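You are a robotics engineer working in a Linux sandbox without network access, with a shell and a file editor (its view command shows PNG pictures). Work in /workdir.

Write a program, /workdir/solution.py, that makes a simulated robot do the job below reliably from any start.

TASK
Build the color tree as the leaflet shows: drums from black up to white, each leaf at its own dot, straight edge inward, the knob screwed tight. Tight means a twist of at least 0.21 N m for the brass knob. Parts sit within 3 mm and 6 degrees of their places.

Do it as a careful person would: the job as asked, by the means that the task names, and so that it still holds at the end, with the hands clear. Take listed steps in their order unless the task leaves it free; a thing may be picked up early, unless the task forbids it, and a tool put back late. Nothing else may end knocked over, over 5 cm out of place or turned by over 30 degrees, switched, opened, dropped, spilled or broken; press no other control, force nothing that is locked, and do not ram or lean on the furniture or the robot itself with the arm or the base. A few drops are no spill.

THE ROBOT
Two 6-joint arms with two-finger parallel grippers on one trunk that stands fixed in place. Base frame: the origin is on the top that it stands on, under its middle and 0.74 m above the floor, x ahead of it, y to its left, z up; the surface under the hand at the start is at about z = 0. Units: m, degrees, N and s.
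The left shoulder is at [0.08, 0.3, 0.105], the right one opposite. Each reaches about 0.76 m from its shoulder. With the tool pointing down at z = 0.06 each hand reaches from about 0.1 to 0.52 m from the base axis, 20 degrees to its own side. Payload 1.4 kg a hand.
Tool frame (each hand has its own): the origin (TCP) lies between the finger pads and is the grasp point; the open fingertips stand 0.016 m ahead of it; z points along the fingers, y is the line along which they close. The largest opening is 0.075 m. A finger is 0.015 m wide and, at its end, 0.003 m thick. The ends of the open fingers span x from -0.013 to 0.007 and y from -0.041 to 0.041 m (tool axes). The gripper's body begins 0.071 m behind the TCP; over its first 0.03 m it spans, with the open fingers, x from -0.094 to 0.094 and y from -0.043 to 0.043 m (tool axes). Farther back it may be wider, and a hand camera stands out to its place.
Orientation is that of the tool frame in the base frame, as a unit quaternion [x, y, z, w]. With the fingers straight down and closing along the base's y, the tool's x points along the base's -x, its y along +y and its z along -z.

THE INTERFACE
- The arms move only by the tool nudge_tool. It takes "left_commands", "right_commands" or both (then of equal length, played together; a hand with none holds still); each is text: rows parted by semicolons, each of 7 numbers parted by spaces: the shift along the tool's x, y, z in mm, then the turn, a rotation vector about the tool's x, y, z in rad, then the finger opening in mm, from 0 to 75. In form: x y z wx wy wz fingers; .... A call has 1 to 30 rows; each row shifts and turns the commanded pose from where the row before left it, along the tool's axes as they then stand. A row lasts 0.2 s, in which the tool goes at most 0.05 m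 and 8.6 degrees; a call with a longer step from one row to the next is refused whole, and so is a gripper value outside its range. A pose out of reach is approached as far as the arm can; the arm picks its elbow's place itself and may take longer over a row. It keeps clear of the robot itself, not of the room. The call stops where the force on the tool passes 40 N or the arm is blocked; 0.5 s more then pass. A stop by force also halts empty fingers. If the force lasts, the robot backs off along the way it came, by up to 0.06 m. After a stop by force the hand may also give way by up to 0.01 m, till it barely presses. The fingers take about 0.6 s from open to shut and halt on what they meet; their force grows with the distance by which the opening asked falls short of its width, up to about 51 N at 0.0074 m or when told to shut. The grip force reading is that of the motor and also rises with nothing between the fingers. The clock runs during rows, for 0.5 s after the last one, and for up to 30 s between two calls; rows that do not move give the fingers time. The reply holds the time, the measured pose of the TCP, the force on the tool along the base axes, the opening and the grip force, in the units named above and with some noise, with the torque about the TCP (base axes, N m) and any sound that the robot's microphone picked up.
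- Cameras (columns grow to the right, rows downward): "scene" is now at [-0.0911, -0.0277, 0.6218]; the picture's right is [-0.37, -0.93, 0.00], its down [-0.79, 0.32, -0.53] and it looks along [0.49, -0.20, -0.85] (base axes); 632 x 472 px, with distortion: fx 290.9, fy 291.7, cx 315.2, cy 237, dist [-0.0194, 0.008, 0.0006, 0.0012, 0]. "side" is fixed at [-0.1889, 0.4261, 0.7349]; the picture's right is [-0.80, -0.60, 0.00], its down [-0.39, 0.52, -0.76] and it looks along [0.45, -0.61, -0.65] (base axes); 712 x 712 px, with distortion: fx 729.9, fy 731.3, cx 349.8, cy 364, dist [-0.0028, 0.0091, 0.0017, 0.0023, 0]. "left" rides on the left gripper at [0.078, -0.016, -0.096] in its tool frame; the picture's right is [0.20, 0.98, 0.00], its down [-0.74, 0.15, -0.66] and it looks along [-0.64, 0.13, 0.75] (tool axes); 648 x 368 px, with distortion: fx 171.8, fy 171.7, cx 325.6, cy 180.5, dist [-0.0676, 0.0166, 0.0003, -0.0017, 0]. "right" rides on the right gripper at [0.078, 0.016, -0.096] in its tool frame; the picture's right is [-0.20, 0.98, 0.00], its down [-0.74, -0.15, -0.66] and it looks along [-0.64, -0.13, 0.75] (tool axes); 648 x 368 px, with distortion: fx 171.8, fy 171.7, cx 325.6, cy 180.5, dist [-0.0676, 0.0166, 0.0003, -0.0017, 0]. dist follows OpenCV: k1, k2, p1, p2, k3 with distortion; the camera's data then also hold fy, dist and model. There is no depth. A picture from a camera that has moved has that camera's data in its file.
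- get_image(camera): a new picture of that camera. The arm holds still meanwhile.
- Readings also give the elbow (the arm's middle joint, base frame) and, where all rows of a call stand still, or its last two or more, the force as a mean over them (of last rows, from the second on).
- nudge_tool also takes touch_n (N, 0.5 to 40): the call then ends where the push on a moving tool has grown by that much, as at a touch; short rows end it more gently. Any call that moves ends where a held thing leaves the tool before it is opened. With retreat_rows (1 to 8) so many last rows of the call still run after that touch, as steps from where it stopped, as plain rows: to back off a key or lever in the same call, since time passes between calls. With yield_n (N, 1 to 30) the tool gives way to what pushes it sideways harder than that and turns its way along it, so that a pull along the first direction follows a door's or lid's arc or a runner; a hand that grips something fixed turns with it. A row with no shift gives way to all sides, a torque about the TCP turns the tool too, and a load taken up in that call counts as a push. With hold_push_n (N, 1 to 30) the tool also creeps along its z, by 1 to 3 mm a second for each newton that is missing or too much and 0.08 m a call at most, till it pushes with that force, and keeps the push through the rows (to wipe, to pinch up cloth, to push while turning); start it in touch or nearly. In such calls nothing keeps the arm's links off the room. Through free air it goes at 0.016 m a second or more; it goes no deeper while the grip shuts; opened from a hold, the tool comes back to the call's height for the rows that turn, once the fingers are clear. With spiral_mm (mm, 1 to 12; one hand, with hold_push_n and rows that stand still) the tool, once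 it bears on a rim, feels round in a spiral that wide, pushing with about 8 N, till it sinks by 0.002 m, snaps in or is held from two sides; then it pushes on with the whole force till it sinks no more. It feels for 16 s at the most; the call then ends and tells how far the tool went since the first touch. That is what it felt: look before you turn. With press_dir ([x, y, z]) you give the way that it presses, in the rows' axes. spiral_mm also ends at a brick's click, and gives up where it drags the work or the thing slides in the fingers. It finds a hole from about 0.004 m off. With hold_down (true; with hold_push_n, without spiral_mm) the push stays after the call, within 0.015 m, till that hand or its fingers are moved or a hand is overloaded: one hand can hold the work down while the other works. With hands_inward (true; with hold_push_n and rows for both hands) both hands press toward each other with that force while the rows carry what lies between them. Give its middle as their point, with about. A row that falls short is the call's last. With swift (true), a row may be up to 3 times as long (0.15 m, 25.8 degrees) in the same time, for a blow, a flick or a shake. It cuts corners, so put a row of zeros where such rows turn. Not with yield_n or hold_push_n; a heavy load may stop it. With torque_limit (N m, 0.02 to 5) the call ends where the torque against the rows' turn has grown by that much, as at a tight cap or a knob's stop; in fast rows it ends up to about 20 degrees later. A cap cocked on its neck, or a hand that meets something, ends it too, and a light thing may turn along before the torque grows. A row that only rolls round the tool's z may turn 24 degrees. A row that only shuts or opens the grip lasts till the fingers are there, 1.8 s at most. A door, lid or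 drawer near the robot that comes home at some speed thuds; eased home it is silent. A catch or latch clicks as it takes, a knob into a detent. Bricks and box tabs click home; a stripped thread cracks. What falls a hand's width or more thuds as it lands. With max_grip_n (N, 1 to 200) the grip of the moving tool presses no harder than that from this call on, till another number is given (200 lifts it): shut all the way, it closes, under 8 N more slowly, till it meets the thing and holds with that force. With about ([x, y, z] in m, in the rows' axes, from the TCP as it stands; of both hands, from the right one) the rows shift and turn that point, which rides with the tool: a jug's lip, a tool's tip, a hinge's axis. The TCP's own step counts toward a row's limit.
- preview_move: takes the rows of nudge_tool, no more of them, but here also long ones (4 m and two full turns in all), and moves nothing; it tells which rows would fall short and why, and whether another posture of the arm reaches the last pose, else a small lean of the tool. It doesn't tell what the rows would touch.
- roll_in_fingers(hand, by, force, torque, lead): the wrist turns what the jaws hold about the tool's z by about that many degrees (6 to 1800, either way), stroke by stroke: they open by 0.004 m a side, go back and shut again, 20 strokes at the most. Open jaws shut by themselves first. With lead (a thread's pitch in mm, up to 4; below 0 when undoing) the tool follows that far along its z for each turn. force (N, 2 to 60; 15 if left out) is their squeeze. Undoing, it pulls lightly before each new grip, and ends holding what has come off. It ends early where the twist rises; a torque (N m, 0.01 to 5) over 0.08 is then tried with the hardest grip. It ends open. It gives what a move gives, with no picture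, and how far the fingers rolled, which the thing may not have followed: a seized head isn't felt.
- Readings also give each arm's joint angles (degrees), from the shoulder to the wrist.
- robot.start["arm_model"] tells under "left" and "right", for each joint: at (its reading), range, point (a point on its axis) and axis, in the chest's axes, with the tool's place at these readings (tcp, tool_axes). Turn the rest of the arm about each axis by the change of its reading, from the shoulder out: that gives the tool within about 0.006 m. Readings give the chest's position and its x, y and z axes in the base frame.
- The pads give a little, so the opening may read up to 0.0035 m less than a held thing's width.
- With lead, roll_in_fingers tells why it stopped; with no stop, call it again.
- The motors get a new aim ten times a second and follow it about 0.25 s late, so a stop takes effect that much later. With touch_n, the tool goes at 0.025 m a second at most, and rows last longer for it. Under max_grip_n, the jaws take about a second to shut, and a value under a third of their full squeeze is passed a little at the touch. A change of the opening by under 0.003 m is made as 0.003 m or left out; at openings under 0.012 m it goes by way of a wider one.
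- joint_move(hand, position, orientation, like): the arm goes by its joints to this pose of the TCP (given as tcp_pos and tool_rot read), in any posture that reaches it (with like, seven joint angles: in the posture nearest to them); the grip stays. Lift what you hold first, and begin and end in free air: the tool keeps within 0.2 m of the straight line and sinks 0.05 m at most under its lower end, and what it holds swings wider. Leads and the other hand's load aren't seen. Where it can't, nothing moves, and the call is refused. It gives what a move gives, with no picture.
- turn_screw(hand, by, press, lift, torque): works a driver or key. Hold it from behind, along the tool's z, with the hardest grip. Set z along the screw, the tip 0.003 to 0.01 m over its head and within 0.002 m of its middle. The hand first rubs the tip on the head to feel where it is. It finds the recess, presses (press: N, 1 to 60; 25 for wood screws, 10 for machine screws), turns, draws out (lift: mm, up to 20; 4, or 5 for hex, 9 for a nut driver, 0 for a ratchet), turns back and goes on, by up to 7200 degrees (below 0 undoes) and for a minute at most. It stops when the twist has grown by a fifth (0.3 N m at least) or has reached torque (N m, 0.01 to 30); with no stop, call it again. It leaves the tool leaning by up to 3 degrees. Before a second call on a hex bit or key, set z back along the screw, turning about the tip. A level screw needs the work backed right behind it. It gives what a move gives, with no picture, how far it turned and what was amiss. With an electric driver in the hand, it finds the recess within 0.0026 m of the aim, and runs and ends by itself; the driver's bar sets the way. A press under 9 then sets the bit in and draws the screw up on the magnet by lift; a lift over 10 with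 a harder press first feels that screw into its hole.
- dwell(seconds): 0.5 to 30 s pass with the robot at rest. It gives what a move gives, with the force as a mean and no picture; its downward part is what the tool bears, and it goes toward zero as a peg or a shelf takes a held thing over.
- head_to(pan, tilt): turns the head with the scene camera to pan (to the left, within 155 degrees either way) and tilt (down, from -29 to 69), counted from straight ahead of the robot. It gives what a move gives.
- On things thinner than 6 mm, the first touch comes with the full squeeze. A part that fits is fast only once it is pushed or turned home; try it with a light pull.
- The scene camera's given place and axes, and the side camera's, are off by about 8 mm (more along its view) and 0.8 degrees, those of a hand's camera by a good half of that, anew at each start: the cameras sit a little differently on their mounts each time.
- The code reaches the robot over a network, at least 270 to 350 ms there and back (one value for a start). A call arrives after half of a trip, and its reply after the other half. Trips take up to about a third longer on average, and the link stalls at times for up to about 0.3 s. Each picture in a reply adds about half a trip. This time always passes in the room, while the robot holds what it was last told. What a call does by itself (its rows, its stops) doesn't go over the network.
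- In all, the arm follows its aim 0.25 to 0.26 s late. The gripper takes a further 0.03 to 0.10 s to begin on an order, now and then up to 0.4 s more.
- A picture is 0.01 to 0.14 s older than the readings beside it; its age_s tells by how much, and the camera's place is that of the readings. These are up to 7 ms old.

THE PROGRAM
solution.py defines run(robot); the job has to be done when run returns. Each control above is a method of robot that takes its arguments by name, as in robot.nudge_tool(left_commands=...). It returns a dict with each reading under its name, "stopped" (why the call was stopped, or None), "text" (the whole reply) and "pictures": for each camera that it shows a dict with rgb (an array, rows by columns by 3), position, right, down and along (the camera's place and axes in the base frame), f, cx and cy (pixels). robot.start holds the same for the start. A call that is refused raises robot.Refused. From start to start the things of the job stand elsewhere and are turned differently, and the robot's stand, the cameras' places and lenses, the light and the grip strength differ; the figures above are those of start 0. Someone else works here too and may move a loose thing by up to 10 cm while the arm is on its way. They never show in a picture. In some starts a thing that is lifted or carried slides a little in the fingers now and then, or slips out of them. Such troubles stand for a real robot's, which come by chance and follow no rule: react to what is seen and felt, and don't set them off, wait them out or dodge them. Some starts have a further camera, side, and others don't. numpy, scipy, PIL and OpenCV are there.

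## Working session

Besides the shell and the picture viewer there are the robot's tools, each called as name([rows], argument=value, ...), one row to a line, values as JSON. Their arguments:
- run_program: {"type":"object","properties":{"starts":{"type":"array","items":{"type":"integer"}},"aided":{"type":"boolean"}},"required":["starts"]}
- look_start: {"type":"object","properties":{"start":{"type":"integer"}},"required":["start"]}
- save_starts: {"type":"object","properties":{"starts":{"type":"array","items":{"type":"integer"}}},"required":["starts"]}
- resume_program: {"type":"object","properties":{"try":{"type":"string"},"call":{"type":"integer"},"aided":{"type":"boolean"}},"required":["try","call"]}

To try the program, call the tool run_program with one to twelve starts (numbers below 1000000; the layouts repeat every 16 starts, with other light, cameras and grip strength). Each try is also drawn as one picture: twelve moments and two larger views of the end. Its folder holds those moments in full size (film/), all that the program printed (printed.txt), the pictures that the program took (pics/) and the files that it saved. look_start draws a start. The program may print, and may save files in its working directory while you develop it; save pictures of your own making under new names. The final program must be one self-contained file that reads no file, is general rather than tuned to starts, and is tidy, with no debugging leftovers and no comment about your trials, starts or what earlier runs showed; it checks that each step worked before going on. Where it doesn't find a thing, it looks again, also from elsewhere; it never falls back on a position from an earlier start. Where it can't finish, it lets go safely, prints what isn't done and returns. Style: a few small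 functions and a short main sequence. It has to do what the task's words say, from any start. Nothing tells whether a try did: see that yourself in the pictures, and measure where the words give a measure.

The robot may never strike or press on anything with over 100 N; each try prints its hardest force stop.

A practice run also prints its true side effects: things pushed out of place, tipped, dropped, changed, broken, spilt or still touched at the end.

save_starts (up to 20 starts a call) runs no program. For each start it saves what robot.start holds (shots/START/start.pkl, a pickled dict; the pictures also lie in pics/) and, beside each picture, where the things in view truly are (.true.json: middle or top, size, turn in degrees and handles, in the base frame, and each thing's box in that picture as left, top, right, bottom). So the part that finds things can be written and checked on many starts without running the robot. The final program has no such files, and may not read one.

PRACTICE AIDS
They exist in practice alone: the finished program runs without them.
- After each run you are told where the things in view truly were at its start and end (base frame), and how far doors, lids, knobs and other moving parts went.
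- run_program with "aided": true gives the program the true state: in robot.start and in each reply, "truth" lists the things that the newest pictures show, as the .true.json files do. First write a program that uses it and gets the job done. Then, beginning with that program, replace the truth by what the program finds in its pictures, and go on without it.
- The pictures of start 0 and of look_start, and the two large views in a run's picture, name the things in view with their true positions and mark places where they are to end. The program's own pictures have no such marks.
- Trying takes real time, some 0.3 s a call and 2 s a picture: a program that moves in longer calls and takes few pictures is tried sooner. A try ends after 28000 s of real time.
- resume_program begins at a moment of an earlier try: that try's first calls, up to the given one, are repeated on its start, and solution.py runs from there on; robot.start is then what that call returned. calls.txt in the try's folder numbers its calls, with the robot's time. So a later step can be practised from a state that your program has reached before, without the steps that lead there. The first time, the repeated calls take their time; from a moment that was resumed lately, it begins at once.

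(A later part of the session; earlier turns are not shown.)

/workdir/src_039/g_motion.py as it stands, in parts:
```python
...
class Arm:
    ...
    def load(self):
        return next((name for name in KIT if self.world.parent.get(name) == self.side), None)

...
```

```bash
cd /workdir && cat src/g_motion.py src/b_arm.py
```

```text
# ---------------------------------------------------------------- moving an arm

DRIFT = spread(.7, .17)
FRICTION = np.array([.35, .7, -.7, .7, .45, .35])
SETTLE = np.array([2.2, -2, 1.7, -1.4, 1.15, -.9, .65, -.4, 0])[:, None] * FRICTION
STIFFNESS = np.radians([80, 80, 80, 10, 10, 10])
REST = np.array([-20, -40, 85, 70, 90, 0.])


def read_pose(reply, side):
    return pose(reply[side + "_tcp_pos"], Rotation.from_quat(reply[side + "_tool_rot"]).as_matrix())


def blend(a, b, shares):
    """Poses on the straight way from a to b."""
    turned = Rotation.from_rotvec(np.outer(shares, vector(inv(a) @ b)[3:])).as_matrix()
    return pose(place(a) + np.outer(shares, place(b) - place(a)), a[:3, :3] @ turned)


def paces(a, b, step):
    """Shares of the way between two poses, so that no row goes or turns too far."""
    v = vector(inv(a) @ b)
    count = int(max(length(v[:3]) / step, length(v[3:]) / min(.11, step * 6))) + 1
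    return np.arange(1, count + 1) / count


class Arm:
    """Angles are those of the motors; poses are true ones, as far as the belief knows the arm's errors."""

    def __init__(self, world, side):
        self.world, self.side, start = world, side, world.robot.start
        self.aim = self.read = read_pose(start, side)
        self.angles = joints(side, self.read)
        self.mount = inv(self.read) @ View(start["pictures"][side]).given
        self.opening = self.width = start[side + "_gripper_width"]
        self.force, self.moment = np.zeros(3), np.zeros(3)

    def unlearn(self):
        """The errors are each joint's offset and its sag per N m of weight, a local drift, and the camera's seat."""
        self.world.belief.put(self.side + " errors", np.r_[np.zeros(7), .1, .05, .4, .5, 0],
                              np.diag(np.r_[[2] * 6, 0, .1, .1, .2, .3, 0]) ** 2)
        self.world.belief.put(self.side, np.eye(4), DRIFT)
        self.world.add(self.side + " eye", self.mount, spread([4, 4, 6], .45), self.side)

    @property
    def load(self):
        return next((name for name in KIT if self.world.parent.get(name) == self.side), None)

    @property
    def other(self):
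        return self.world.arms[OTHER[self.side]]

    def bent(self, angles, get=None):
        errors = (get or self.world.belief.values.get)(self.side + " errors")
        return angles + errors[..., :6] + errors[..., 6:] * weight_torques(self.side, angles)

    def tool(self, get=None):
        get = get or self.world.belief.values.get
        return links(self.side, self.bent(self.angles, get))[-1] @ get(self.side)

    def solve(self, poses):
        angles = joints(self.side, poses @ inv(self.world.belief.values[self.side]))
        return 2 * angles - self.bent(angles)

    def body(self, angles=None, opening=None, load=NO_BALLS):
        angles = self.angles if angles is None else angles
        return body(self.side, self.bent(angles), 1000 * (self.width if opening is None else opening), load)

    def mask(self, view):
        back = inv(self.world.belief.values[self.side + " eye"])
        view.cover(apply(back, PALM), 2)
        for sign in (1, -1):
            for part in ([FINGER_TIP, FINGER_BACK[:3], FINGER_PAD[:3]], [FINGER_BACK[2:], FINGER_PAD[2:], FINGER_ROOT]):
                view.cover(apply(back, finger(np.vstack(part), self.width, sign)), 2)

    def arrive(self, read):
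        """Takes in a new reading; what was learnt about the last place fades with the way gone."""
        moved = vector(inv(self.read) @ read)
        keep = np.exp(-length(moved[:3]) / .1 - length(moved[3:]) / .5)
        belief = self.world.belief
        belief.values[self.side] = motion(keep * vector(belief.values[self.side]))
        belief.loosen(self.side, (1 - keep ** 2) * DRIFT, keep)
        self.read, self.angles = read, joints(self.side, read)

    def hear(self, reply):
        """Takes in a reply; where the robot has shied from itself, the next plans keep farther off."""
        for side, arm in self.world.arms.items():
            arm.arrive(read_pose(reply, side))
            arm.width = reply[side + "_gripper_width"]
            arm.force, arm.moment = (np.array(reply[side + kind]) for kind in ("_contact_force", "_moment"))
        debug_reply(self, reply)  #DBG
        barred = "out of reach" in reply["text"]
        if reply["stopped"] or barred:
            self.aim = self.read
        for arm in self.world.arms.values():
            if arm.load and arm.width < .0015:
                lost = arm.load
                self.world.lose(lost)
                raise Trouble("the %s slipped out of the fingers" % title(lost))
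        if barred:
            self.world.wariness += np.clip(self.gap_to_robot(*self.body()), .005, .02)
            raise Trouble("the %s arm cannot get there" % self.side)

    def commands(self, poses):
        steps = vector(inv(np.concatenate([[self.aim], poses[:-1]])) @ poses) * [1000, 1000, 1000, 1, 1, 1]
        rows = [" ".join(f"{v:.6f}" for v in (*step, min(1000 * self.opening, 75))) for step in steps]
        return {self.side + "_commands": ";".join(rows)}

    def play(self, path, **options):
        """Runs through motor angles, one set a row; tells whether it got to the end."""
        poses = links(self.side, np.clip(path, *LIMITS.T))[-1]
        for part in np.split(poses, range(30, len(poses), 30)):
            reply = self.world.robot.nudge_tool(**self.commands(part), **options)
            self.aim = part[-1]
            self.hear(reply)
            if reply["stopped"]:
                return False
        return True

    def line(self, goal, step=.015):
        target = links(self.side, self.solve(goal))[-1]
        return joints(self.side, blend(self.aim, target, paces(self.aim, target, step)))

    def finish(self, path, settle, trust=.008):
        """A fading wiggle at the end frees the joints from their friction, so the aim's own error shows."""
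        done = self.play(np.vstack([path, path[-1] + SETTLE]) if settle else path)
        if settle and trust and (length(self.force) > 9 or length(self.moment) > 1):
            self.aim = self.read
            raise Trouble("the %s arm touches something" % self.side)
        if done and settle and length(place(self.aim) - place(self.read)) < trust:
            self.aim = blend(self.aim, self.read, [.7])[0]
        return done

    def go(self, goal, settle=True, step=.015):
        """Goes straight to a pose and tells how far from it the tool came to rest."""
        self.finish(self.line(goal, step), settle)
        return length(place(self.tool()) - place(goal))

    def reach(self, goal):
        """Makes sure that the tool has got to a pose that it has just gone to."""
        if length(place(self.tool()) - place(goal)) > .0025 and self.go(goal) > .005:
            raise Trouble("the %s hand is held up" % self.side)

    def straining(self, poses, force, spot=np.zeros(3)):
        """The motor angles at which the soft joints put a force on a spot of the tool that is at the poses."""
        angles = self.solve(poses)
        return angles + torques(self.side, links(self.side, angles), apply(poses, spot), force) / STIFFNESS

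    def pressing(self, goal, force, spot):
        target = links(self.side, self.straining(goal, force, spot))[-1]
        return joints(self.side, blend(self.aim, target, paces(self.aim, target, .004)))

    def press(self, goal, force, spot=np.zeros(3)):
        self.finish(self.pressing(goal, force, spot), True, trust=0)

    def grip(self, opening, force=200):
        self.opening = opening
        self.play([joints(self.side, self.aim)] * 4, max_grip_n=force)

    def take_hold(self, name, width, middle=np.zeros(3)):
        """Shuts the fingers on a thing, which then lies square to the jaws with a middle point between them."""
        world = self.world
        self.grip(0)
        note("hold", name, self.width)  #DBG
        if self.width < .0015 or abs(self.width - width + .001) > .003:
            if not world.parent[name]:
                world.forget(name)
            elif self.other.load == name:
                self.other.allow_slide(5)
            raise Trouble("the fingers missed the " + title(name))
        world.fasten(name, self.side)
        world.handled.add(name)
        held = world.belief.values[name]
        closing = held[1, :3].round()
        square = motion(np.r_[0, 0, 0, np.cross(held[:3, :3] @ closing, Y)]) @ held
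        world.belief.values[name] = pose(-apply(square, middle) * Y) @ square
        world.belief.loosen(name, spread(.4, .3), keep=np.r_[1 - abs(closing), abs(closing)])
        self.allow_slide(.8)

    def holds_edges(self):
        return self.load in HUES and self.width > TAB_WIDTH / 2

    def allow_slide(self, much):
        """The thing in the hand may have slid and turned by so many mm and degrees, and more if it can droop."""
        held = self.world.belief.values[self.load]
        closing = abs(held[1, :3].round())
        degrees = much * (4 if self.holds_edges() else 1)
        self.world.belief.loosen(self.load, spread(much * (1 - closing), degrees * closing, place(inv(held))))

    def gap_to_robot(self, centres, radii, other=None):
        """The least gap of the arm's balls to the stands, its own upper arm and the other arm."""
        stout = radii + .012 * (radii > .025)
        gaps = [(distance(centres, STANDS) - stout)[..., 8:].min(-1), ball_gap(centres, stout, *self.other.body(other)),
                ball_gap(centres[..., 13:, :], stout[13:], centres[..., 2:5, :], radii[2:5])]
        return np.min(gaps, 0) - self.world.wariness

    def clearance(self, angles, opening=None, load=None, without=(), other=None, over_table=999):
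        """The least gap of the arm and its load to the things, the table and the robot."""
        if load is None:
            load = carried(self.load, self.world.belief.values[self.load]) if self.load else NO_BALLS
        centres, radii = self.body(angles, opening, load)
        gaps = distance(centres, self.world.solids([*without, self.load]) + self.world.fences)
        gaps = np.minimum(gaps, np.where(np.arange(len(radii)) < over_table, centres[..., 2], 1))
        return np.minimum((gaps - radii)[..., 2:].min(-1), self.gap_to_robot(centres, radii, other))

    def ease(self, poses, opening, without=(), load=None):
        """How comfortable poses are while the other arm rests: 1 is easy, and below 0 they won't do."""
        angles = self.solve(poses)
        score = np.minimum(slack(angles) - 2, 10) / 10
        fine = score > 0
        gaps = self.clearance(angles[fine], opening, load, without, other=REST, over_table=22)
        score[fine] = np.minimum(score[fine], (gaps - .004) / .02)
        return score

    def facing(self, spot):
        return bearing(spot - arm_base(self.side))

    def sweep(self, corners, step=.035):
        """Motor angles along straight stretches in joint space, with a halt at each corner."""
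        path = []
        for a, b in zip(corners, corners[1:]):
            poses = links(self.side, np.linspace(a, b, 9))[-1]
            count = int(8 * np.max(np.linalg.norm(vector(inv(poses[:-1]) @ poses[1:]).reshape(8, 2, 3), axis=2)
                                   / [step, .125])) + 1
            path += [*np.linspace(a, b, count + 1)[1:], b]

    def route(self, goal):
        """The shortest clear way among a number that fold the arm more or less at both ends, or None."""
        ends = np.array([joints(self.side, self.aim), goal])
        folded = np.c_[ends[:, :1], np.tile(REST[1:], (2, 1))]
        share, scatter = self.world.chance.uniform(size=(2, 400, 2, 1))
        vias = ends + share * (folded - ends) + scatter * self.world.chance.normal(0, 12, (400, 2, 6))
        ways = [ends] + [np.vstack([ends[0], via, goal]) for via in vias[slack(vias).min(1) > 2]]
        ways.sort(key=lambda way: length(np.diff(way, axis=0) * [1, 1, 1, .5, .5, .3]).sum())
        opening = max(self.opening, self.width)
        spots, gaps = place(links(self.side, ends)[-1]), self.clearance(ends, opening)
        for margin, way in itertools.product((.025, .01), ways):
            path = self.sweep(way, .02)
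            away = length(place(links(self.side, path)[-1])[:, None] - spots)
            needed = np.minimum((gaps - .003 + 8 * margin * away).min(1), margin)
            if slack(path).min() > min(slack(ends).min(), 5) - 1 and (self.clearance(path, opening) > needed).all():
                return way

    def travel(self, goal, settle=True):
        """Goes through free air to a pose or to motor angles."""
        goal = self.solve(goal) if goal.ndim == 2 else goal
        corners = self.route(goal)
        if corners is None or slack(goal) < -2:
            raise Trouble("no clear way for the %s arm" % self.side)
        if not self.finish(self.sweep(corners), settle, trust=.03):
            self.world.troubles += 3
            raise Trouble("the %s arm was stopped" % self.side)

    def may_approach(self, goal, way=.06):
        """Asks the robot whether it would let the hand come to a pose along its fingers."""
        self.other.rest()
        corners = self.route(self.solve(backed(goal, way)))
        if corners is None:
            return False
        path = [np.linspace(a, b, 9)[1:] for a, b in zip(corners, corners[1:])] + [self.solve(goal) + SETTLE[:2]]
        poses = links(self.side, np.clip(np.vstack(path), *LIMITS.T))[-1]
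        return "fall short" not in self.world.robot.preview_move(**self.commands(poses))["text"]

    def rest(self, swing=0):
        angles = REST + [swing, 0, 0, 0, 0, 0]
        if np.abs(self.angles - angles).max() > 4:
            self.travel(angles, settle=False)


def carried(name, local):
    balls = KIT[name].balls
    return np.c_[apply(local, balls[:, :3]), balls[:, 3]]


def ball_gap(centres, radii, others, other_radii):
    apart = length(centres[..., :, None, :] - others[..., None, :, :])
    return (apart - radii[:, None] - other_radii).min((-1, -2))


# ---------------------------------------------------------------- the arms' kinematics and bodies

SIDE = {"left": 1, "right": -1}
OTHER = {"left": "right", "right": "left"}
LIMITS = np.array([[-148, 173], [-88, 118], [20, 175], [-88, 88], [8, 172], [-118, 118]], float)
UPPER_ARM, FOREARM, WRIST, TCP = .264, np.array([.245, .06]), .0739, np.array([.044, 0, .1664])
LINK_BALLS = {0: [(0, 0, -60, 56), (5, 0, 0, 56)],
              1: [(0, 0, 55, 38), (0, 0, 110, 38), (0, 0, 160, 48), (0, 0, 210, 56)],
              2: [(0, 0, 0, 60), (-45, 0, 40, 56)] + [(-60, 0, z, 38) for z in (100, 150, 200)],
              3: [(0, 0, 0, 46), (0, 0, 40, 46)],
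              4: [(0, 0, 0, 46), (0, 0, 40, 40)]}
HAND_BALLS = [(x, y, -88, 29) for x in (-18, -66) for y in (-22, 22)] + [(25, 0, -112, 20), (55, 0, -110, 18)]
FINGER_BALLS = [(3, 2, 12, 4), (-5, 2, 12, 4), (1, 3, 1, 6), (-13, 2, 1, 6), (-2, 6, -16, 10), (-22, 4, -16, 10),
                (-9, 11, -42, 18), (-42, 8, -46, 17)]
NO_BALLS = np.zeros((0, 4))
HEAD_POLE = [post(.055, 0, .11), post(.03, 0, .7, pose(.08 * Z, turn(Y, -14)))]
STANDS = HEAD_POLE + [solid for y in (.3, -.3) for solid in (block((.005, y - .115, 0), (.125, y + .115, .058)),
                                                             post(.06, 0, .145, pose((.06, y, 0))))]


def arm_base(side):
    return np.array([.06, .3 * SIDE[side], .105])


def tool(spot, heading, lean):
    """A tool pose with level jaws whose fingers lean from straight down toward the heading."""
    return pose(spot, turn(Z, heading) @ turn(Y, 180 - lean))


def links(side, q):
    """The frames of the six joints, each after its turn, and of the tool."""
    s, q = SIDE[side], np.moveaxis(q, -1, 0)
    steps = [pose(arm_base(side), turn(Z, -s * q[0])), pose(.02 * X, turn(Y, q[1])),
             pose(UPPER_ARM * Z, turn(Y, q[2])), pose((-FOREARM[1], 0, FOREARM[0]), turn(Y, q[3])),
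             pose(WRIST * Z, turn(X, s * (90 - q[4]))), pose(turn=turn(Z, -s * q[5])), pose(TCP)]
    frames = [steps[0]]
    for step in steps[1:]:
        frames.append(frames[-1] @ step)
    return frames


def joints(side, t):
    """The joint angles for tool poses; out of reach, the elbow's angle falls below its range."""
    s, x, z = SIDE[side], t[..., :3, 0], t[..., :3, 2]
    wrist = apply(t, -TCP) - arm_base(side)
    out = unit(wrist * [1, 1, 0])
    pitch = np.arctan2((z * out).sum(-1), z[..., 2]) % (2 * np.pi)
    ahead = (wrist * out).sum(-1) - .02 - WRIST * np.sin(pitch)
    above = wrist[..., 2] - WRIST * np.cos(pitch)
    fore = length(FOREARM)
    cosine = (ahead ** 2 + above ** 2 - UPPER_ARM ** 2 - fore ** 2) / (2 * UPPER_ARM * fore)
    bend = np.arccos(np.clip(cosine, -1, 1))
    shoulder = np.arctan2(ahead, above) - np.arctan2(fore * np.sin(bend), UPPER_ARM + fore * np.cos(bend))
    elbow = bend + np.arctan2(FOREARM[1], FOREARM[0]) - np.maximum(cosine - 1, 0)
    hinge = out * np.cos(pitch)[..., None] - Z * np.sin(pitch)[..., None]
    roll = np.arctan2((x * np.cross(z, hinge)).sum(-1), (x * hinge).sum(-1))
    swing = np.arcsin(np.clip((z * np.cross(Z, out)).sum(-1), -1, 1))
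    return np.degrees(np.stack([-s * np.radians(bearing(out)), shoulder, elbow, pitch - shoulder - elbow,
                                np.pi / 2 + s * swing, -s * roll], -1))


def slack(q):
    """Degrees left to the nearest joint limit; the axis of the first joint counts as a limit for the wrist."""
    pitches = np.radians(np.cumsum(q[..., 1:4], -1))
    ahead = np.sin(pitches) @ [UPPER_ARM, FOREARM[0], WRIST] - FOREARM[1] * np.cos(pitches[..., 1])
    return np.minimum(np.minimum(q - LIMITS[:, 0], LIMITS[:, 1] - q).min(-1), 500 * ahead + 1)


def torques(side, frames, spot, force):
    """The torque (N m) of a force at a spot on each joint, in the sense of its angle."""
    axes = (-SIDE[side] * Z, Y, Y, Y, -SIDE[side] * X, -SIDE[side] * Z)
    return np.stack([(np.cross(spot - place(frame), force) * (frame[..., :3, :3] @ axis)).sum(-1)
                     for frame, axis in zip(frames, axes)], -1)


def weight_torques(side, q):
    frames = links(side, q)
    spots = [place(frame) for frame in frames]
    masses = [(1, .8, (spots[1] + spots[2]) / 2), (2, 1, (spots[2] + spots[3]) / 2), (3, .4, spots[4]),
              (5, .9, apply(frames[5], .05 * Z))]
    return sum(torques(side, frames, spot, -9.8 * mass * Z) * (np.arange(6) <= link) for link, mass, spot in masses)


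def body(side, q, opening, load=NO_BALLS):
    """The arm as balls (x, y, z, radius); load holds further balls in the tool frame."""
    fingers = [(x, sign * (y + opening / 2), z, r) for x, y, z, r in FINGER_BALLS for sign in (1, -1)]
    hand = np.array(HAND_BALLS + [(78, -16 * SIDE[side], -96, 19)] + fingers) / 1000
    groups = {link: np.array(balls) / 1000 for link, balls in LINK_BALLS.items()} | {6: np.vstack([hand, load])}
    frames = links(side, q)
    centres = np.concatenate([apply(frames[link], balls[:, :3]) for link, balls in groups.items()], -2)
    return centres, np.concatenate([balls[:, 3] for balls in groups.values()])
```

```bash
cd /workdir && cat src/h1_find.py src/h2_look.py src/f_world.py
```

```text
# ---------------------------------------------------------------- finding the things in a picture

OBLIQUE_EYE = np.array([.4, 0, .6])
LEAF_MIDDLE = np.array([CHIP_WIDTH, 0, LEAF_HEIGHT / 2])
FALLEN = spread([4, 7, 4], [5, 3, 5], LEAF_MIDDLE)


def scatter(tones):
    return np.abs(tones - np.median(tones, 1, keepdims=True)).sum(-1).mean(-1)


def tints(view, poses, points):
    """The two colour axes at a thing's points, with the grey table as white."""
    return (view.tones(poses, points) - view.white) * [0, 1, 1]


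def likeness(view, poses, points, colour=WOOD):
    """From 0 to 1, how much the points have the hue of a colour."""
    tint, hue = tints(view, poses, points), unit(chroma(colour))
    return np.clip((tint @ hue - 1.5 * length(np.cross(tint, hue))) / .15, 0, 1)


def facing_eye(view, spots):
    return pose(spots, turn(Z, bearing(place(view.pose) - spots)))


def combined(poses, changes):
    return (poses[:, None] @ changes).reshape(-1, 4, 4)


def foot_chances(world, view):
    """Poses of the foot and their scores: first by its rim, then by the dots that its leaves leave in sight."""
    poses = facing_eye(view, world.open_spots(view, .005, FOOT_TOP))
    rims = view.scan(Round(FOOT_RADIUS, FOOT_TOP, .001, 0, WOOD).outline(OBLIQUE_EYE), poses, .006)
    solids = [solid for name in world.on("foot") for solid in KIT[name].solids(world.belief.values[name])]
    poses = combined(poses[np.argsort(-rims)[:1]], flat(0, 0, np.arange(0, 360, 4)))
    shifts, dots = flat(*grid(*[np.arange(-.009, .01, .003)] * 2)), KIT["foot"].outline(None)[::2]
    scores = [view.scan(dots[~shadowed(apply(inv(where), place(view.pose)), dots[:, :3], solids)], where @ shifts, .004)
              for where in poses]
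    return combined(poses, shifts), np.ravel(scores) + rims.max(initial=0) - .72


def leaflet_chances(world, view):
    poses = combined(pose(world.open_spots(view, .009)), flat(0, 0, np.arange(-24, 25, 4)))
    poses = poses[place(poses)[:, 0] > place(world.where("foot"))[0]]
    return poses, view.scan(KIT["leaflet"].outline(None), poses, .007) - .3


def holder_chances(world, view):
    (deep, wide), top = Holder.half, Holder.height
    fronts = pose(world.open_spots(view, .004, top))
    fronts = fronts[likeness(view, fronts, [(0, -.005, top), (0, .005, top)]).min(1) > .5]
    poses = combined(fronts, flat(0, 0, np.arange(-60, 61, 3)) @ pose(X * (deep - .008)))
    poses = poses[likeness(view, poses, [(.009 - deep, y, top) for y in (-.08, -.04, .04, .08)]).mean(1) > .6]
    rim = np.vstack([line((-deep, -wide, 0), (-deep, wide, 0), -X, 8)]
                    + [line((-deep, side * wide, 0), (0, side * wide, 0), side * Y, 4) for side in (1, -1)])
    inner, outer = (np.array([likeness(view, poses, rim[:, :3] + way * rim[:, 6:9] + z * Z) for z in (0, top)])
                    for way in (-.005, .005))
    return poses, inner.mean((0, 2)) - outer.min(0).mean(1) - .68


def hole_mark(view, poses, part):
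    """How much darker the middle of a part's top is than the rest of it."""
    top, middle = (view.tones(poses, ring(Z * part.height, radius, 8)[:, :3]) for radius in (.6 * part.radius, .002))
    return top[..., 0].min(1) - middle[..., 0].min(1)


def round_chances(world, view, name):
    """A drum is known by the dark hole in its plain top, the disc and the knob by their colour."""
    part = KIT[name]
    top = ring(Z * part.height, .6 * part.radius, 8)[:, :3]
    poses = facing_eye(view, world.open_spots(view, .003, part.height))
    mark = hole_mark(view, poses, part).clip(None, .7) if name in DRUMS else .7 * likeness(view, poses, top).mean(1)
    poses, mark, outline = poses[mark > .1], mark[mark > .1], part.outline(OBLIQUE_EYE)
    around = outline[:32, :3] + .008 * outline[:32, 6:9]
    unrest = .5 * scatter(view.tones(poses, top)) + .4 * scatter(view.tones(poses, around) * [.3, 1, 1])
    amid_wood = likeness(view, poses, around).mean(1)
    return poses, view.scan(outline, poses, .0035) + .4 * (mark - amid_wood) - unrest - .6


def novelty(view, before, spots, radius):
    """How much the picture differs from an earlier one in a patch of that size at each spot."""
    points = np.vstack([ring(Z * radius, way * radius, count)[:, :3] for way, count in ((.3, 4), (.7, 12), (1.7, 16))])
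    now, then = view.tones(pose(spots), points), before.tones(pose(spots), points)
    inner, outer = np.split(now - then, [16], 1)
    change = length(inner - np.median(outer, 1, keepdims=True)).clip(None, .3).mean(1)
    return change * (now.any(-1) & then.any(-1)).all(1)


def new_spots(world, view, name):
    """Where the scene camera sees something new on the table, near where a part was last seen."""
    radius, found = KIT[name].radius, []
    spots = world.open_spots(view, .004, radius)
    spots = spots[(length(spots - world.last_seen[name]) < .3) & ~world.hidden(view, spots + radius * Z, margin=.02)]
    change = novelty(view, world.tidy_view, spots, radius)
    spots = spots[np.argsort(-change)[:(change > .15).sum()]]
    while len(spots) and len(found) < 10:
        found.append(spots[0])
        spots = spots[length(spots - spots[0]) > .025]
    return found


def fallen_chances(world, view, name):
    """A round part that has slipped out of a hand stands somewhere near; a drum may also lie on its side."""
    rests = [(np.eye(4), spread([4, 4, .2], .1))]
    if name in DRUMS:
        rests += [(flat(0, 0, angle) @ KIT[name].lying, rolled(name, 4, 10)) for angle in range(0, 180, 20)]
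    if view.camera == "scene":
        world.leads = new_spots(world, view, name)
    fits = [view.fit(world.outline(view, name, pose(spot) @ rest), pose(spot) @ rest, doubt, 2)
            for spot in [world.last_seen[name], *world.leads] for rest, doubt in rests]
    poses = view.pose @ np.array([fit.seen for fit in fits])
    return poses, np.array([fit.score / max(fit.count, 45) - .3 for fit in fits])


def rolled(name, mm, degrees):
    return spread([mm, .2, mm], [.1, degrees, 0], KIT[name].middle)


def leaf_chances(world, view, hue):
    """A leaf that has slipped out of a hand lies on the table, on either face, and may be propped on something."""
    leaf, spots = KIT[hue], world.open_spots(view, .005)
    spots = pose(spots[(spots[:, 1] > min(world.across) - .1) & (spots[:, 1] < max(world.across) + .1)])
    if not len(spots):
        return spots, np.zeros(0)
    inner, outer = (likeness(view, spots, ring(np.zeros(3), radius, 8)[:, :3], leaf.colour) for radius in (.015, .09))
    poses = combined(spots[np.argsort(outer.mean(1) - inner.mean(1))[:300]], flat(0, 0, np.arange(0, 360, 6)))
    face, along, across = grid([90, -90], [0, 12, -12], [0, 15, -15])
    rests = pose(turn=turn(X, face + along) @ turn(Z, across)) @ pose(-LEAF_MIDDLE)
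    rests = raised(rests, LEAF_HALF - apply(rests, leaf.corners)[..., 2].min(1))
    outline = leaf.outline(Y)[::2]
    outline[:, [1, 7]] = 0
    scores = np.array([view.scan(outline, poses @ rest, .006) for rest in rests])
    poses = (poses[scores.argmax(1)] @ rests)[np.argsort(-scores.max(1))[:8]]
    fits = [view.fit(world.outline(view, hue, where), where, FALLEN) for where in poses]
    return poses, np.array([fit.score / max(fit.count, 70) - .24 for fit in fits])


def chances(world, view, name):
    """Poses at which the view may show a thing, and their scores, which are above 0 where it does."""
    if isinstance(KIT[name], Round):
        poses, scores = round_chances(world, view, name)
        if name in world.handled and scores.max(initial=0) < .15:
            poses, scores = map(np.concatenate, zip((poses, scores), fallen_chances(world, view, name)))
        return poses, scores
    if name in HUES:
        return leaf_chances(world, view, name)
    return {"foot": foot_chances, "leaflet": leaflet_chances}.get(name, holder_chances)(world, view)


def adopt(world, view, name, where):
    """Believes that a thing is where a picture shows it, as far as that camera's pose can be trusted."""
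    ground = flat(*place(where)[:2], yaw(where))
    seen = inv(view.pose) @ ground

    def on_table(get):
        eye = world.where(view.camera + " eye", get)
        ray = place(eye @ pose(place(seen))) - place(eye)
        spot = place(eye) - ray * place(eye)[..., 2:] / ray[..., 2:]
        return pose(spot, turn(Z, yaw(eye @ seen))) @ inv(ground) @ where

    world.add(name, where, spread(0, 0))
    world.belief.redefine(name, on_table)
    if tilt(where) < 45:
        world.belief.loosen(name, spread([3, 3, .2], [.1, .1, 0 if name in STACK else 2.5]))
    else:
        world.belief.loosen(name, FALLEN if name in HUES else rolled(name, 3, 8))
    world.sight(view, name)
    if name == "foot":
        world.home = place(world.where(name))


def hue_votes(world, view):
    """For each place in the holders and each hue, how well the straight edge there shows that hue."""
    edge_points = line((0, 0, .02), (0, 0, .125), X, 20)[:, :3]
    leans, hues, votes = pose(turn=turn(X, np.arange(-6, 6.1, .5))), unit(chroma(list(HUES.values()))), []
    for holder, place_in_holder in LEAF_PLACES:
        stand = world.where(holder) @ place_in_holder
        shown = view.colours(apply(stand, edge_points))[1] & ~world.hidden(view, apply(stand, edge_points - .003 * X))
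        tint = tints(view, stand @ leans, edge_points)[:, shown, None]
        likeness = (tint * hues).sum(-1) - length(np.cross(tint, hues))
        votes.append((np.maximum(likeness, 0) / (length(tint) + .15)).sum(1).max(0) / len(edge_points))
    return np.array(votes)


def name_leaves(world, votes):
    for hue, index in zip(HUES, linear_sum_assignment(-votes.T)[1]):
        holder, place_in_holder = LEAF_PLACES[index]
        world.add(hue, place_in_holder, spread([1, .4, .5], [3, 1, .5]), holder)


def missing(world):
    return [name for name in KIT if name not in world.parent]


def recognise(world, view):
    """Adopts the missing things that a picture shows; the drums' names follow their brightness."""
    for name in missing(world):
        poses, scores = chances(world, view, name)
        if name in world.last_seen:
            scores = scores - .4 * np.maximum(length(place(poses) - world.last_seen[name]) - .2, 0)
        debug_chances(world, view, name, poses, scores)  #DBG
        if scores.max(initial=0) > 0:
            adopt(world, view, name, poses[scores.argmax()])
            if name in DRUMS:
                top = view.tones(world.where(name)[None], ring(Z * KIT[name].height, .011, 12)[:, :3])
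                world.shade.setdefault(name, np.median(top[..., 0]) - view.white[0])
        elif name == "foot":
            return


# ---------------------------------------------------------------- looking and calibrating

def viewpoints(arm, spot, near, far, without=()):
    """Easy tool poses whose camera has a clear view of a spot."""
    uniform = arm.world.chance.uniform
    poses = tool(np.zeros(3), arm.facing(spot) + uniform(-60, 60, 800), uniform(10, 50, 800))
    rays = unit(np.c_[uniform(-.5, .5, 800), uniform(-.65, -.3, 800), np.ones(800)]) * uniform(near, far, (800, 1))
    poses = pose(spot - place(poses @ arm.mount @ pose(rays))) @ poses
    poses = poses[(arm.ease(poses, arm.opening) > .6) & (place(poses)[:, 2] > .08)]
    poses = poses[arm.clearance(arm.solve(poses)) > .03]
    blocked = shadowed(spot, place(poses @ arm.mount), arm.world.solids(without))
    return poses[~blocked]


def fit_fingers(arm, view):
    view.free[2:-2, 2:-2] = 1
    arm.world.measure(view, arm.side, finger_outline(arm.width), spread(.3, .05), .3)
    arm.mask(view)


def check_foot(world):
    """What was learnt from the foot counts only if the scene camera still sees it in the same place."""
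    if not any(world.sight(view, "foot", .25).good for view in scene_views(world)):
        raise Trouble("the foot has been moved")


def calibrate(world, arm):
    """Learns the arm's errors from its fingers and from the foot's dots, seen from five different sides."""
    arm.other.rest()
    poses = viewpoints(arm, place(world.where("foot")) + Z * FOOT_TOP, .2, .3, ["foot"])
    angles, tried, good = arm.solve(poses), [], 0
    while good < 5:
        if len(tried) == min(10, len(poses)):
            raise Trouble("the %s camera does not make out the foot" % arm.side)
        best = np.argmax(length(angles[:, None] - tried).min(1) if tried else -length(angles - arm.angles))
        tried.append(angles[best])
        arm.opening = (.03, .075)[len(tried) % 2]
        arm.travel(poses[best])
        view = world.look(arm.side)
        fit_fingers(arm, view)
        if world.sight(view, "foot").good:
            good += 1
        else:
            check_foot(world)
    check_foot(world)


def scene_views(world):
    """Pictures of the whole table, with the arms and the head turned another way for each."""
    for swing, pan in ((0, 0), (45, -20), (-45, 20)):
        for arm in world.arms.values():
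            arm.rest(swing)
        world.robot.head_to(pan=pan, tilt=62)
        yield world.look("scene")


def hand_views(world):
    """Closer pictures of the table around each arm's base."""
    for heading in (0, -70, 70, 130):
        for arm in world.arms.values():
            spot = arm_base(arm.side) * [1, 1, 0] + turn(Z, -heading * SIDE[arm.side]) @ X * .15
            arm.other.rest()
            poses = viewpoints(arm, spot, .2, .35)
            if len(poses):
                arm.travel(poses[unit(place(poses @ arm.mount) - spot)[:, 2].argmax()])
                yield world.look(arm.side)


def search(world, names, views):
    """Looks through the views until the named things are found."""
    while set(names) & set(missing(world)):
        view = next(views, None)
        if view is None:
            raise Defeat("cannot find the " + ", ".join(title(name) for name in missing(world)))
        recognise(world, view)
    if names:
        world.fence_in()


def views_nearest_first(world):
    return itertools.chain(map(world.look, {world.camera: 0, "scene": 0}), scene_views(world), hand_views(world))


def confirm(world, name):
    """Makes sure that a part is where it is believed to be, by one of the first few views."""
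    if not any(world.sight(view, name, .19).good for view in itertools.islice(views_nearest_first(world), 5)):
        world.forget(name)
        raise Trouble("the %s is not in its place" % title(name))


def sort_drums(world):
    """Gives the drums their names by their brightness."""
    for a, b in itertools.combinations(DRUMS, 2):
        if world.shade[a] > world.shade[b]:
            world.swap(a, b)
            world.shade[a], world.shade[b] = world.shade[b], world.shade[a]


def read_hues(world):
    """Names the leaves anew, from the scene camera and from a close look at each holder."""
    world.tidy_view = next(scene_views(world))
    votes = hue_votes(world, world.tidy_view)
    for holder in HOLDERS:
        spot = apply(world.where(holder), (-.025, 0, .07))
        arm = min(world.arms.values(), key=lambda arm: length(spot - arm_base(arm.side)))
        arm.other.rest()
        poses = viewpoints(arm, spot, .15, .25, world.on(holder))
        if len(poses):
            arm.travel(poses[(unit(spot - place(poses @ arm.mount)) @ world.where(holder)[:3, 0]).argmax()])
            view = world.look(arm.side)
            if not world.sight(view, holder).good:
                world.forget(holder)
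                raise Trouble("the %s is not where it was" % holder)
            votes += 2 * hue_votes(world, view)
    note("votes", (votes * 100).round())  #DBG
    name_leaves(world, votes)


class Trouble(Exception):
    """A step that did not work."""


class Defeat(Exception):
    """A step that is not worth trying again."""


class World:
    """The robot, the things found so far, and what each of them is fixed to."""

    def __init__(self, robot):
        self.robot, self.belief, self.parent, self.shade = robot, Belief(), {}, {}
        self.fences, self.across, self.chance = [], [-.28, .28], np.random.default_rng(0)
        self.handled, self.last_seen, self.tidy_view, self.leads = set(), {}, None, []
        self.home, self.weight, self.camera, self.troubles, self.misses = None, 10, "scene", 0, 0
        self.wariness, self.retakes, self.wound, self.tight = 0, dict.fromkeys(HUES, 0), 0, False
        self.arms = {side: Arm(self, side) for side in SIDE}
        self.add("head", View(robot.start["pictures"]["scene"]).given, spread(0, 0))
        self.unlearn()

    def unlearn(self):
        """Gives up all places and all that was learnt about the errors of the cameras and the arms."""
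        for name in self.on(None):
            self.forget(name)
        self.shade.clear()
        self.add("scene eye", np.eye(4), spread([5, 5, 9], .6), "head")
        for arm in self.arms.values():
            arm.unlearn()

    def add(self, name, local, cov, parent=None):
        self.belief.put(name, local, cov)
        self.parent[name] = parent

    def known(self, name):
        return name in (None, *SIDE) or name in self.parent and self.known(self.parent[name])

    def forget(self, name):
        """Gives up a thing's place; the arms keep off the spot where it stood till it is found again."""
        if not self.parent[name]:
            self.fences += [solid for part in [name, *self.on(name)] for solid in KIT[part].solids(self.where(part))]
        self.last_seen[name] = place(self.where(name)) * [1, 1, 0]
        del self.parent[name]

    def lose(self, name):
        """A round part that leaves the fingers on the rod slides down it; anything else has to be looked for."""
        if name in STACK and self.known("foot") and length(place(self.between("foot", name)())[:2]) < .006:
            self.add(name, pose(Z * landing(name)), spread([.5, .5, 3 if name == "knob" else 1], .5), "foot")
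        else:
            self.forget(name)

    @contextlib.contextmanager
    def daring(self):
        """For a while, plans may come nearer to the robot than is sure to be allowed."""
        self.wariness -= .045
        yield
        self.wariness += .045

    def whim(self, count=None):
        """Chance scores that grow as a step keeps failing, so that it is then tried in other ways."""
        return .2 * max(self.troubles - 1, 0) * self.chance.uniform(size=count)

    def swap(self, a, b):
        for table in (self.belief.values, self.belief.rows, self.parent):
            table[a], table[b] = table[b], table[a]

    def where(self, name, get=None):
        get = get or self.belief.values.get
        if name in self.arms:
            return self.arms[name].tool(get)
        return self.where(self.parent[name], get) @ get(name) if self.parent[name] else get(name)

    def between(self, frame, name):
        """The function that gives a thing's pose in another's frame."""
        return lambda get=None: (inv(self.where(frame, get)) if frame else np.eye(4)) @ self.where(name, get)

    def fasten(self, name, parent):
        self.belief.redefine(name, self.between(parent, name))
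        self.parent[name] = parent

    def solids(self, without=()):
        standing = [name for name in KIT if self.known(name) and name not in without]
        return HEAD_POLE + [solid for name in standing for solid in KIT[name].solids(self.where(name))]

    def on(self, parent):
        return [name for name in KIT if name in self.parent and self.parent[name] == parent]

    def fence_in(self):
        """Keeps the arms high wherever they go beyond the stretch of the table that holds the kit."""
        self.across += [place(self.where(name))[1] for name in KIT if self.known(name)]
        left, right = max(self.across) + .17, min(self.across) - .17
        self.fences = [block((-1, left, 0), (1, 2, .22)), block((-1, -2, 0), (1, right, .22))]

    def look(self, camera):
        reply = self.robot.get_image(camera=camera)
        view = View(reply["pictures"][camera])
        view.camera = camera
        if camera == "scene":
            self.belief.values["head"] = view.given
        else:
            self.arms[camera].arrive(view.given @ inv(self.arms[camera].mount))
            self.arms[camera].mask(view)
        view.pose = self.where(camera + " eye")
        table = pose(self.open_spots(view, .03))
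        view.white = np.median(view.tones(table, [np.zeros(3)]) if len(table) else view.tone, (0, 1))
        self.camera = camera
        debug_look(self, view, reply)  #DBG
        return view

    def hidden(self, view, points, without=(), margin=0):
        bodies = [arm.body() for side, arm in self.arms.items() if side != view.camera]
        centres, radii = (np.concatenate(part) for part in zip(*bodies))
        solids, parts = self.solids(without), np.array_split(points, len(points) // 4000 + 1)
        return np.concatenate([shadowed(place(view.pose), part, solids, centres, radii + margin) for part in parts])

    def open_spots(self, view, step, height=0.0):
        """The free spots of the table within reach over which the view shows a point at that height."""
        spots = place(flat(*grid(np.arange(-.12, .6, step), np.arange(-.8, .8, step))))
        spots = spots[np.min([length(spots - arm_base(side)) for side in SIDE], 0) < .62]
        spots = spots[view.colours(spots + height * Z)[1]]
        spots = spots[distance(spots, self.solids()) > .012]
        return spots[~self.hidden(view, spots + height * Z)]

    def outline(self, view, name, where):
        outline = KIT[name].outline(apply(inv(where), place(view.pose)))
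        return outline[~self.hidden(view, apply(where, outline[:, :3] + .0005 * Z), [name])]

    def measure(self, view, name, outline, noise, least):
        """Fits an outline where the thing is expected and, if it matches well enough, learns from it."""
        seen = self.between(view.camera + " eye", name)
        view.pose = self.where(view.camera + " eye")
        fit = view.fit(outline, self.where(name), 2 * (self.belief.doubt(seen) + noise))
        fit.good = fit.match > least and fit.count >= 15
        debug_fit(self, view, name, fit, seen())  #DBG
        if fit.good:
            self.belief.observe(seen, fit, noise)
            view.pose = self.where(view.camera + " eye")
        return fit

    def sight(self, view, name, least=.15):
        noise = spread(.3, .1) if name == "foot" else spread(.6, .4)
        return self.measure(view, name, self.outline(view, name, self.where(name)), noise, least)

    def dots_differ(self, view):
        """The foot's outline repeats from dot to dot: only the colours tell if it is turned by some dots."""
        scores = []
        for where in self.where("foot") @ flat(0, 0, np.arange(0, 360, 45)):
            dots = self.outline(view, "foot", where)
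            scores.append(len(dots) and len(dots) * view.scan(dots, where[None], .004)[0])
        note("dots", max(scores[1:]) - scores[0])  #DBG
        return max(scores) > scores[0] + 8

    def expect(self, view, name, least=.15):
        """Sights a thing that has to be there, with the parts on it, and forgets its place if it is not."""
        rounds = [part for part in STACK if self.parent.get(part) == name]
        leaves = [part for part in HUES if self.parent.get(part) == name]
        fits = [self.sight(view, part, least) for part in [name] + rounds[-1:] + leaves]
        note("expect", name, sum(fit.match * fit.count for fit in fits) / max(1, sum(fit.count for fit in fits)))  #DBG
        if sum((fit.match - least) * fit.count for fit in fits) <= 0 or name == "foot" and self.dots_differ(view):
            self.forget(name)
            raise Trouble("the %s is not where it was" % title(name))
```

```bash
cd /workdir && cat dev/m.py | head -20; ls runs/042_start143/pics | tail -8; python3 dev/m.py v/a.png 2 1.2 runs/042_start143/pics/079_*.png runs/042_start143/pics/080_*.png
```

```text
import sys,cv2,numpy as np
# montage: m.py out cols scale files...
out,cols,sc=sys.argv[1],int(sys.argv[2]),float(sys.argv[3])
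ims=[]
for f in sys.argv[4:]:
    crop=None
    if ':' in f: f,c=f.split(':');crop=list(map(int,c.split(',')))
    im=cv2.imread(f)
    if crop: im=im[crop[1]:crop[3],crop[0]:crop[2]]
    im=cv2.resize(im,None,fx=sc,fy=sc,interpolation=cv2.INTER_CUBIC if sc>1 else cv2.INTER_AREA)
    cv2.putText(im,f.split('/')[-1][:-4],(4,14),0,.5,(0,255,255),1);ims.append(im)
H=max(i.shape[0] for i in ims);W=max(i.shape[1] for i in ims)
rows=(len(ims)+cols-1)//cols
M=np.zeros((rows*H,cols*W,3),np.uint8)
for k,i in enumerate(ims): M[k//cols*H:k//cols*H+i.shape[0],k%cols*W:k%cols*W+i.shape[1]]=i
cv2.imwrite(out,M)
095_right.json
095_right.png
097_right.json
097_right.png
102_right.json
102_right.png
104_scene.json
104_scene.png[ WARN:0@0.008] global loadsave.cpp:275 findDecoder imread_('runs/042_start143/pics/079_*.png'): can't open/read file: check file path/integrity
Traceback (most recent call last):
  File "/workdir/dev/m.py", line 10, in <module>
    im=cv2.resize(im,None,fx=sc,fy=sc,interpolation=cv2.INTER_CUBIC if sc>1 else cv2.INTER_AREA)
cv2.error: OpenCV(4.12.0) /io/opencv/modules/imgproc/src/resize.cpp:4208: error: (-215:Assertion failed) !ssize.empty() in function 'resize'
```

```bash
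cd /workdir && python3 dev/m.py v/a.png 2 1.2 runs/042_start143/pics/102_right.png runs/042_start143/pics/104_scene.png
```

```text
(no output)
```

View /workdir/v/a.png

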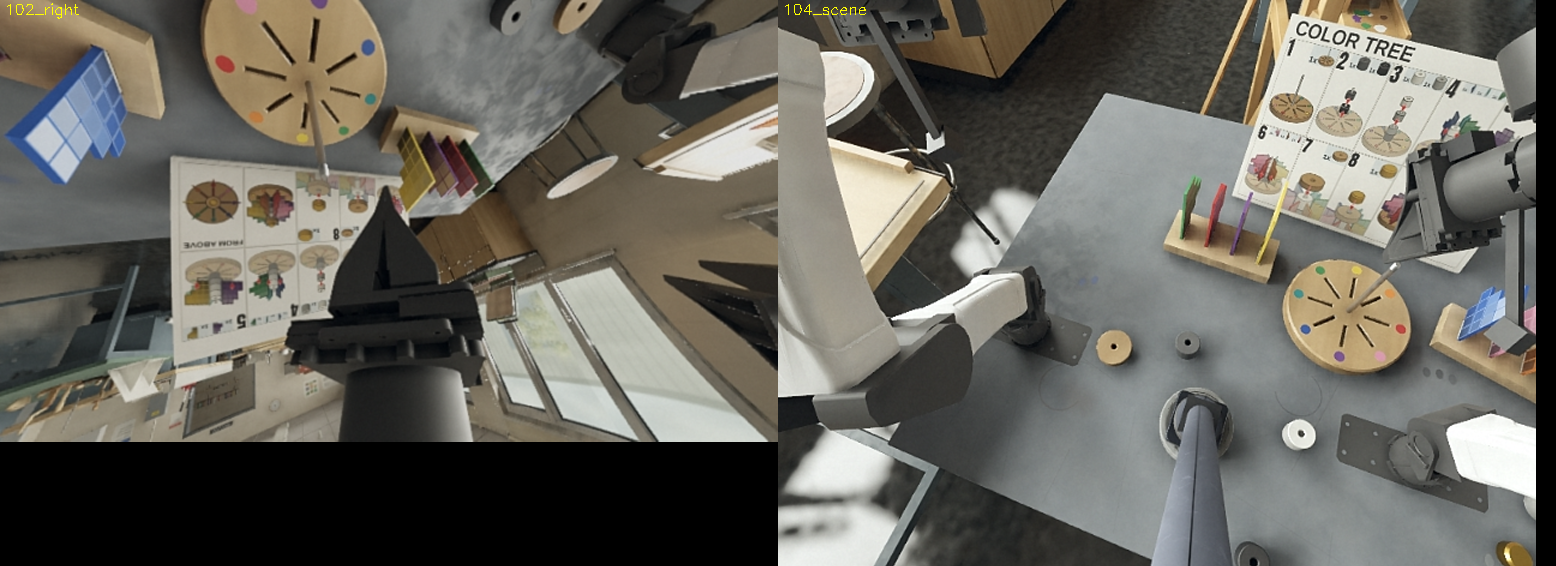

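```bash
cd /workdir && grep -B1 -A3 "left the tool" runs/*/log.txt | grep -v "^--" | sed 's/^runs.//; s/log.txt//' | cut -c1-190 | grep -E " w [0-9]|left the tool|TROUBLE" | sed -E 's/err \[[^]]*\] [0-9.]+ F \[[^]]*\] M \[[^]]*\]//' | head -90; python3 - <<E
import pickle
r=pickle.load(open('runs/042_start143/replies.pkl','rb'))
for x in r:
    s=str(x)
    if 'left the tool' in s: print(s[:1500])
E
```

```text
019_start14/-[1864s c693]      left at [303. 152. 190.]  w 0.000 45.500
019_start14/:[1864s c693]   ! left [] stopped in row 13 (left hand): the held thing left the tool; the commanded pose is now the measured one
019_start14/-[1864s c693] TROUBLE the knob slipped out of the fingers
019_start14/-[1866s c694]      left at [303. 152. 190.]  w 0.015 0.100
019_start14/-[1868s c695]      left at [282. 176. 224.]  w 0.015 0.100
019_start2/-[1769s c670]      right at [ 402. -159.  189.]  w 0.000 42.100
019_start2/:[1769s c670]   ! right [] stopped in row 9 (right hand): the held thing left the tool; the commanded pose is now the measured one
019_start2/-[1769s c670] TROUBLE the knob slipped out of the fingers
019_start2/-[1771s c671]      right at [ 404. -157.  190.]  w 0.015 0.200
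019_start2/-[1773s c672]      right at [ 381. -170.  225.]  w 0.015 0.100
023_start66/-[3659s c1297]      right at [ 307. -162.  177.]  w 0.000 41.800
023_start66/:[3659s c1297]   ! right [] stopped in row 16 (right hand): the held thing left the tool; the comm
023_start66/-[3663s c1298]      right at [ 313. -161.  178.]  w 0.000 42.500
023_start66/-[3665s c1299]      right at [ 314. -175.  180.]  w 0.045 0.000
023_start66/-[3671s c1300]      right at [ 342. -164.  177.]  w 0.045 0.100
025_start67/-[1692s c669]      right at [ 185. -326.   67.]  w 0.000 40.600
025_start67/:[1692s c669]   ! right [] stopped in row 4 (right hand): the held thing left the tool; the comma
025_start67/-[1692s c669] TROUBLE the knob slipped out of the fingers
025_start67/-[1694s c670]      right at [ 186. -326.   67.]  w 0.015 0.200
025_start67/-[1696s c671]      right at [ 188. -314.  112.]  w 0.015 0.100
025_start70/-[1357s c552]      right at [ 170. -152.   67.]  w 0.000 43.100
025_start70/:[1357s c552]   ! right [] stopped in row 24 (right hand): the held thing left the tool; the comm
025_start70/-[1357s c552] TROUBLE the knob slipped out of the fingers
025_start72/-[1419s c581]      left at [203. 324.  70.]  w 0.000 40.400
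025_start72/:[1419s c581]   ! left [] stopped in row 4 (left hand): the held thing left the tool; the comman
025_start72/-[1419s c581] TROUBLE the disc slipped out of the fingers
025_start72/-[1496s c615]      right at [ 302. -354.  135.]  w 0.000 40.100
025_start72/:[1496s c615]   ! right [] stopped in row 11 (right hand): the held thing left the tool; the comm
025_start72/-[1496s c615] TROUBLE the knob slipped out of the fingers
026_start85/-[536s c202]      left at [295. -10. 196.]  w 0.000 44.400
026_start85/:[536s c202]   ! left [] stopped in row 9 (left hand): the held thing left the tool; the comman
026_start85/-[540s c203]      left at [231. 362. 380.]  w 0.000 44.500
026_start95/-[1062s c404]      right at [208.   4. 175.]  w 0.000 40.700
026_start95/:[1062s c404]   ! right [] stopped in row 6 (right hand): the held thing left the tool; the comma
026_start95/-[1063s c405]      left at [229. 365. 381.]  w 0.020 0.000
026_start95/-[1067s c406]      right at [ 228. -360.  380.]  w 0.000 41.200
030_start100/-[1362s c544]      right at [ 223. -303.   91.]  w 0.000 44.900
030_start100/:[1362s c544]   ! right [] stopped in row 5 (right hand): the held thing left the tool; the comma
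030_start100/-[1362s c544] TROUBLE the knob slipped out of the fingers
030_start85/-[462s c169]      right at [ 431. -200.  219.]  w 0.000 44.200
030_start85/:[462s c169]   ! right [] stopped in row 21 (right hand): the held thing left the tool; the comm
030_start85/-[468s c170]      right at [ 422. -201.  180.]  w 0.000 44.000
030_start85/-[470s c171]      right at [ 416. -203.  177.]  w 0.030 0.100
030_start95/-[1602s c620]      right at [130. 120.  73.]  w 0.042 0.100
030_start95/:[1602s c620]   ! right [] stopped in row 4 (right hand): the held thing left the tool; the comma
030_start95/-[1608s c621]      right at [ 249. -178.  223.]  w 0.000 40.600
030_start95/-[1608s c621] TROUBLE the disc slipped out of the fingers
031_start100/-[129s c45]      right at [ 201. -314.   63.]  w 0.020 0.200
031_start100/:[129s c45]   ! right [] stopped in row 4 (right hand): the held thing left the tool; the comma
032_start114/-[230s c83]      right at [ 281. -209.  151.]  w 0.000 38.600
032_start114/:[230s c83]   ! right ['heard: thud'] stopped in row 5 (right hand): the held thing left the tool; the comma
032_start114/-[230s c83] TROUBLE the light grey drum slipped out of the fingers
032_start117/-[1387s c538]      right at [ 130. -164.   69.]  w 0.000 45.400
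032_start117/:[1387s c538]   ! right [] stopped in row 4 (right hand): the held thing left the tool; the comma
032_start117/-[1387s c538] TROUBLE the disc slipped out of the fingers
032_start117/-[1389s c539]      right at [ 130. -165.   68.]  w 0.015 0.000
032_start117/-[1391s c540]      right at [ 139. -151.  114.]  w 0.015 0.100
032_start121/-[370s c140]      right at [383. -70. 232.]  w 0.000 39.100
032_start121/:[370s c140]   ! right [] stopped in row 29 (right hand): the held thing left the tool; the comm
032_start121/-[377s c141]      right at [369. -90. 171.]  w 0.000 39.500
032_start121/-[378s c142]      right at [370. -91. 171.]  w 0.000 39.600
042_start143/-[211s c69]      right at [ -99. -162.  154.]  w 0.023 0.000
042_start143/:[211s c69]   ! right ['heard: thud'] stopped in row 5 (right hand): the held thing left the tool; the comma
042_start143/-[211s c69] TROUBLE the right arm was stopped
042_start143/-[218s c70]      right at [ 214. -141.  236.]  w 0.000 36.300
042_start143/-[218s c70] TROUBLE the black drum slipped out of the fingers
{'n': 69, 'side': 'right', 'aim': array([[-0.49720604, -0.8136335 ,  0.30130827,  0.21499744],
       [-0.7410124 ,  0.57885922,  0.34032723, -0.14542006],
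       [-0.45131671, -0.05406041, -0.89072482,  0.23271917],
       [ 0.        ,  0.        ,  0.        ,  1.        ]]), 'read': array([[ 0.57006297,  0.71869243, -0.39813239, -0.0992    ],
       [ 0.79416942, -0.60618241,  0.04286982, -0.1615    ],
       [-0.21053063, -0.34062306, -0.9163257 ,  0.1541    ],
       [ 0.        ,  0.        ,  0.        ,  1.        ]]), 'F': [-0.5, 0.0, 0.3], 'M': [-0.03, -0.01, 0.04], 'text': "time_s: 211.2\nleft_tcp_pos: [0.2295, 0.3634, 0.3792]\nleft_tool_rot: [-0.152, 0.834, 0.093, 0.522]\nleft_contact_force: [0.5, -0.6, -0.2]\nleft_moment: [-0.02, 0.02, 0.02]\nleft_gripper_width: 0.0746\nleft_grip_force: 0.0\nleft_joint angles: [-20.7, -39.4, 0.0, 84.7, 70.7, 89.8, 0.1]\nleft_elbow: [-0.0782, 0.2481, 0.3091]\nright_tcp_pos: [-0.0992, -0.1615, 0.1541]\nright_tool_rot: [0.879, 0.43, -0.173, -0.109]\nright_contact_force: [-0.5, 0.0, 0.3]\nright_moment: [-0.03, -0.01, 0.04]\nright_gripper_width: 0.0227\nright_grip_force: 0.0\nright_joint angles: [140.7, -31.7, 0.0, 122.7, 68.9, 77.3, -89.2]\nright_elbow: [0.152, -0.3749, 0.33]\nright joints allow a turn about the tool's z of: [230.0, -20.0]\nchest position: [-0.0001, -0.0, 0.105]\nchest axes: [[1.0, 0.0, 0.0], [0.0, 1.0, 0.0], [0.0, 0.0, 1.0]]\nhead pan, tilt: [20.1, 62.1]\nheard: thud\nstopped in row 5 (right hand): the held thing l
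```

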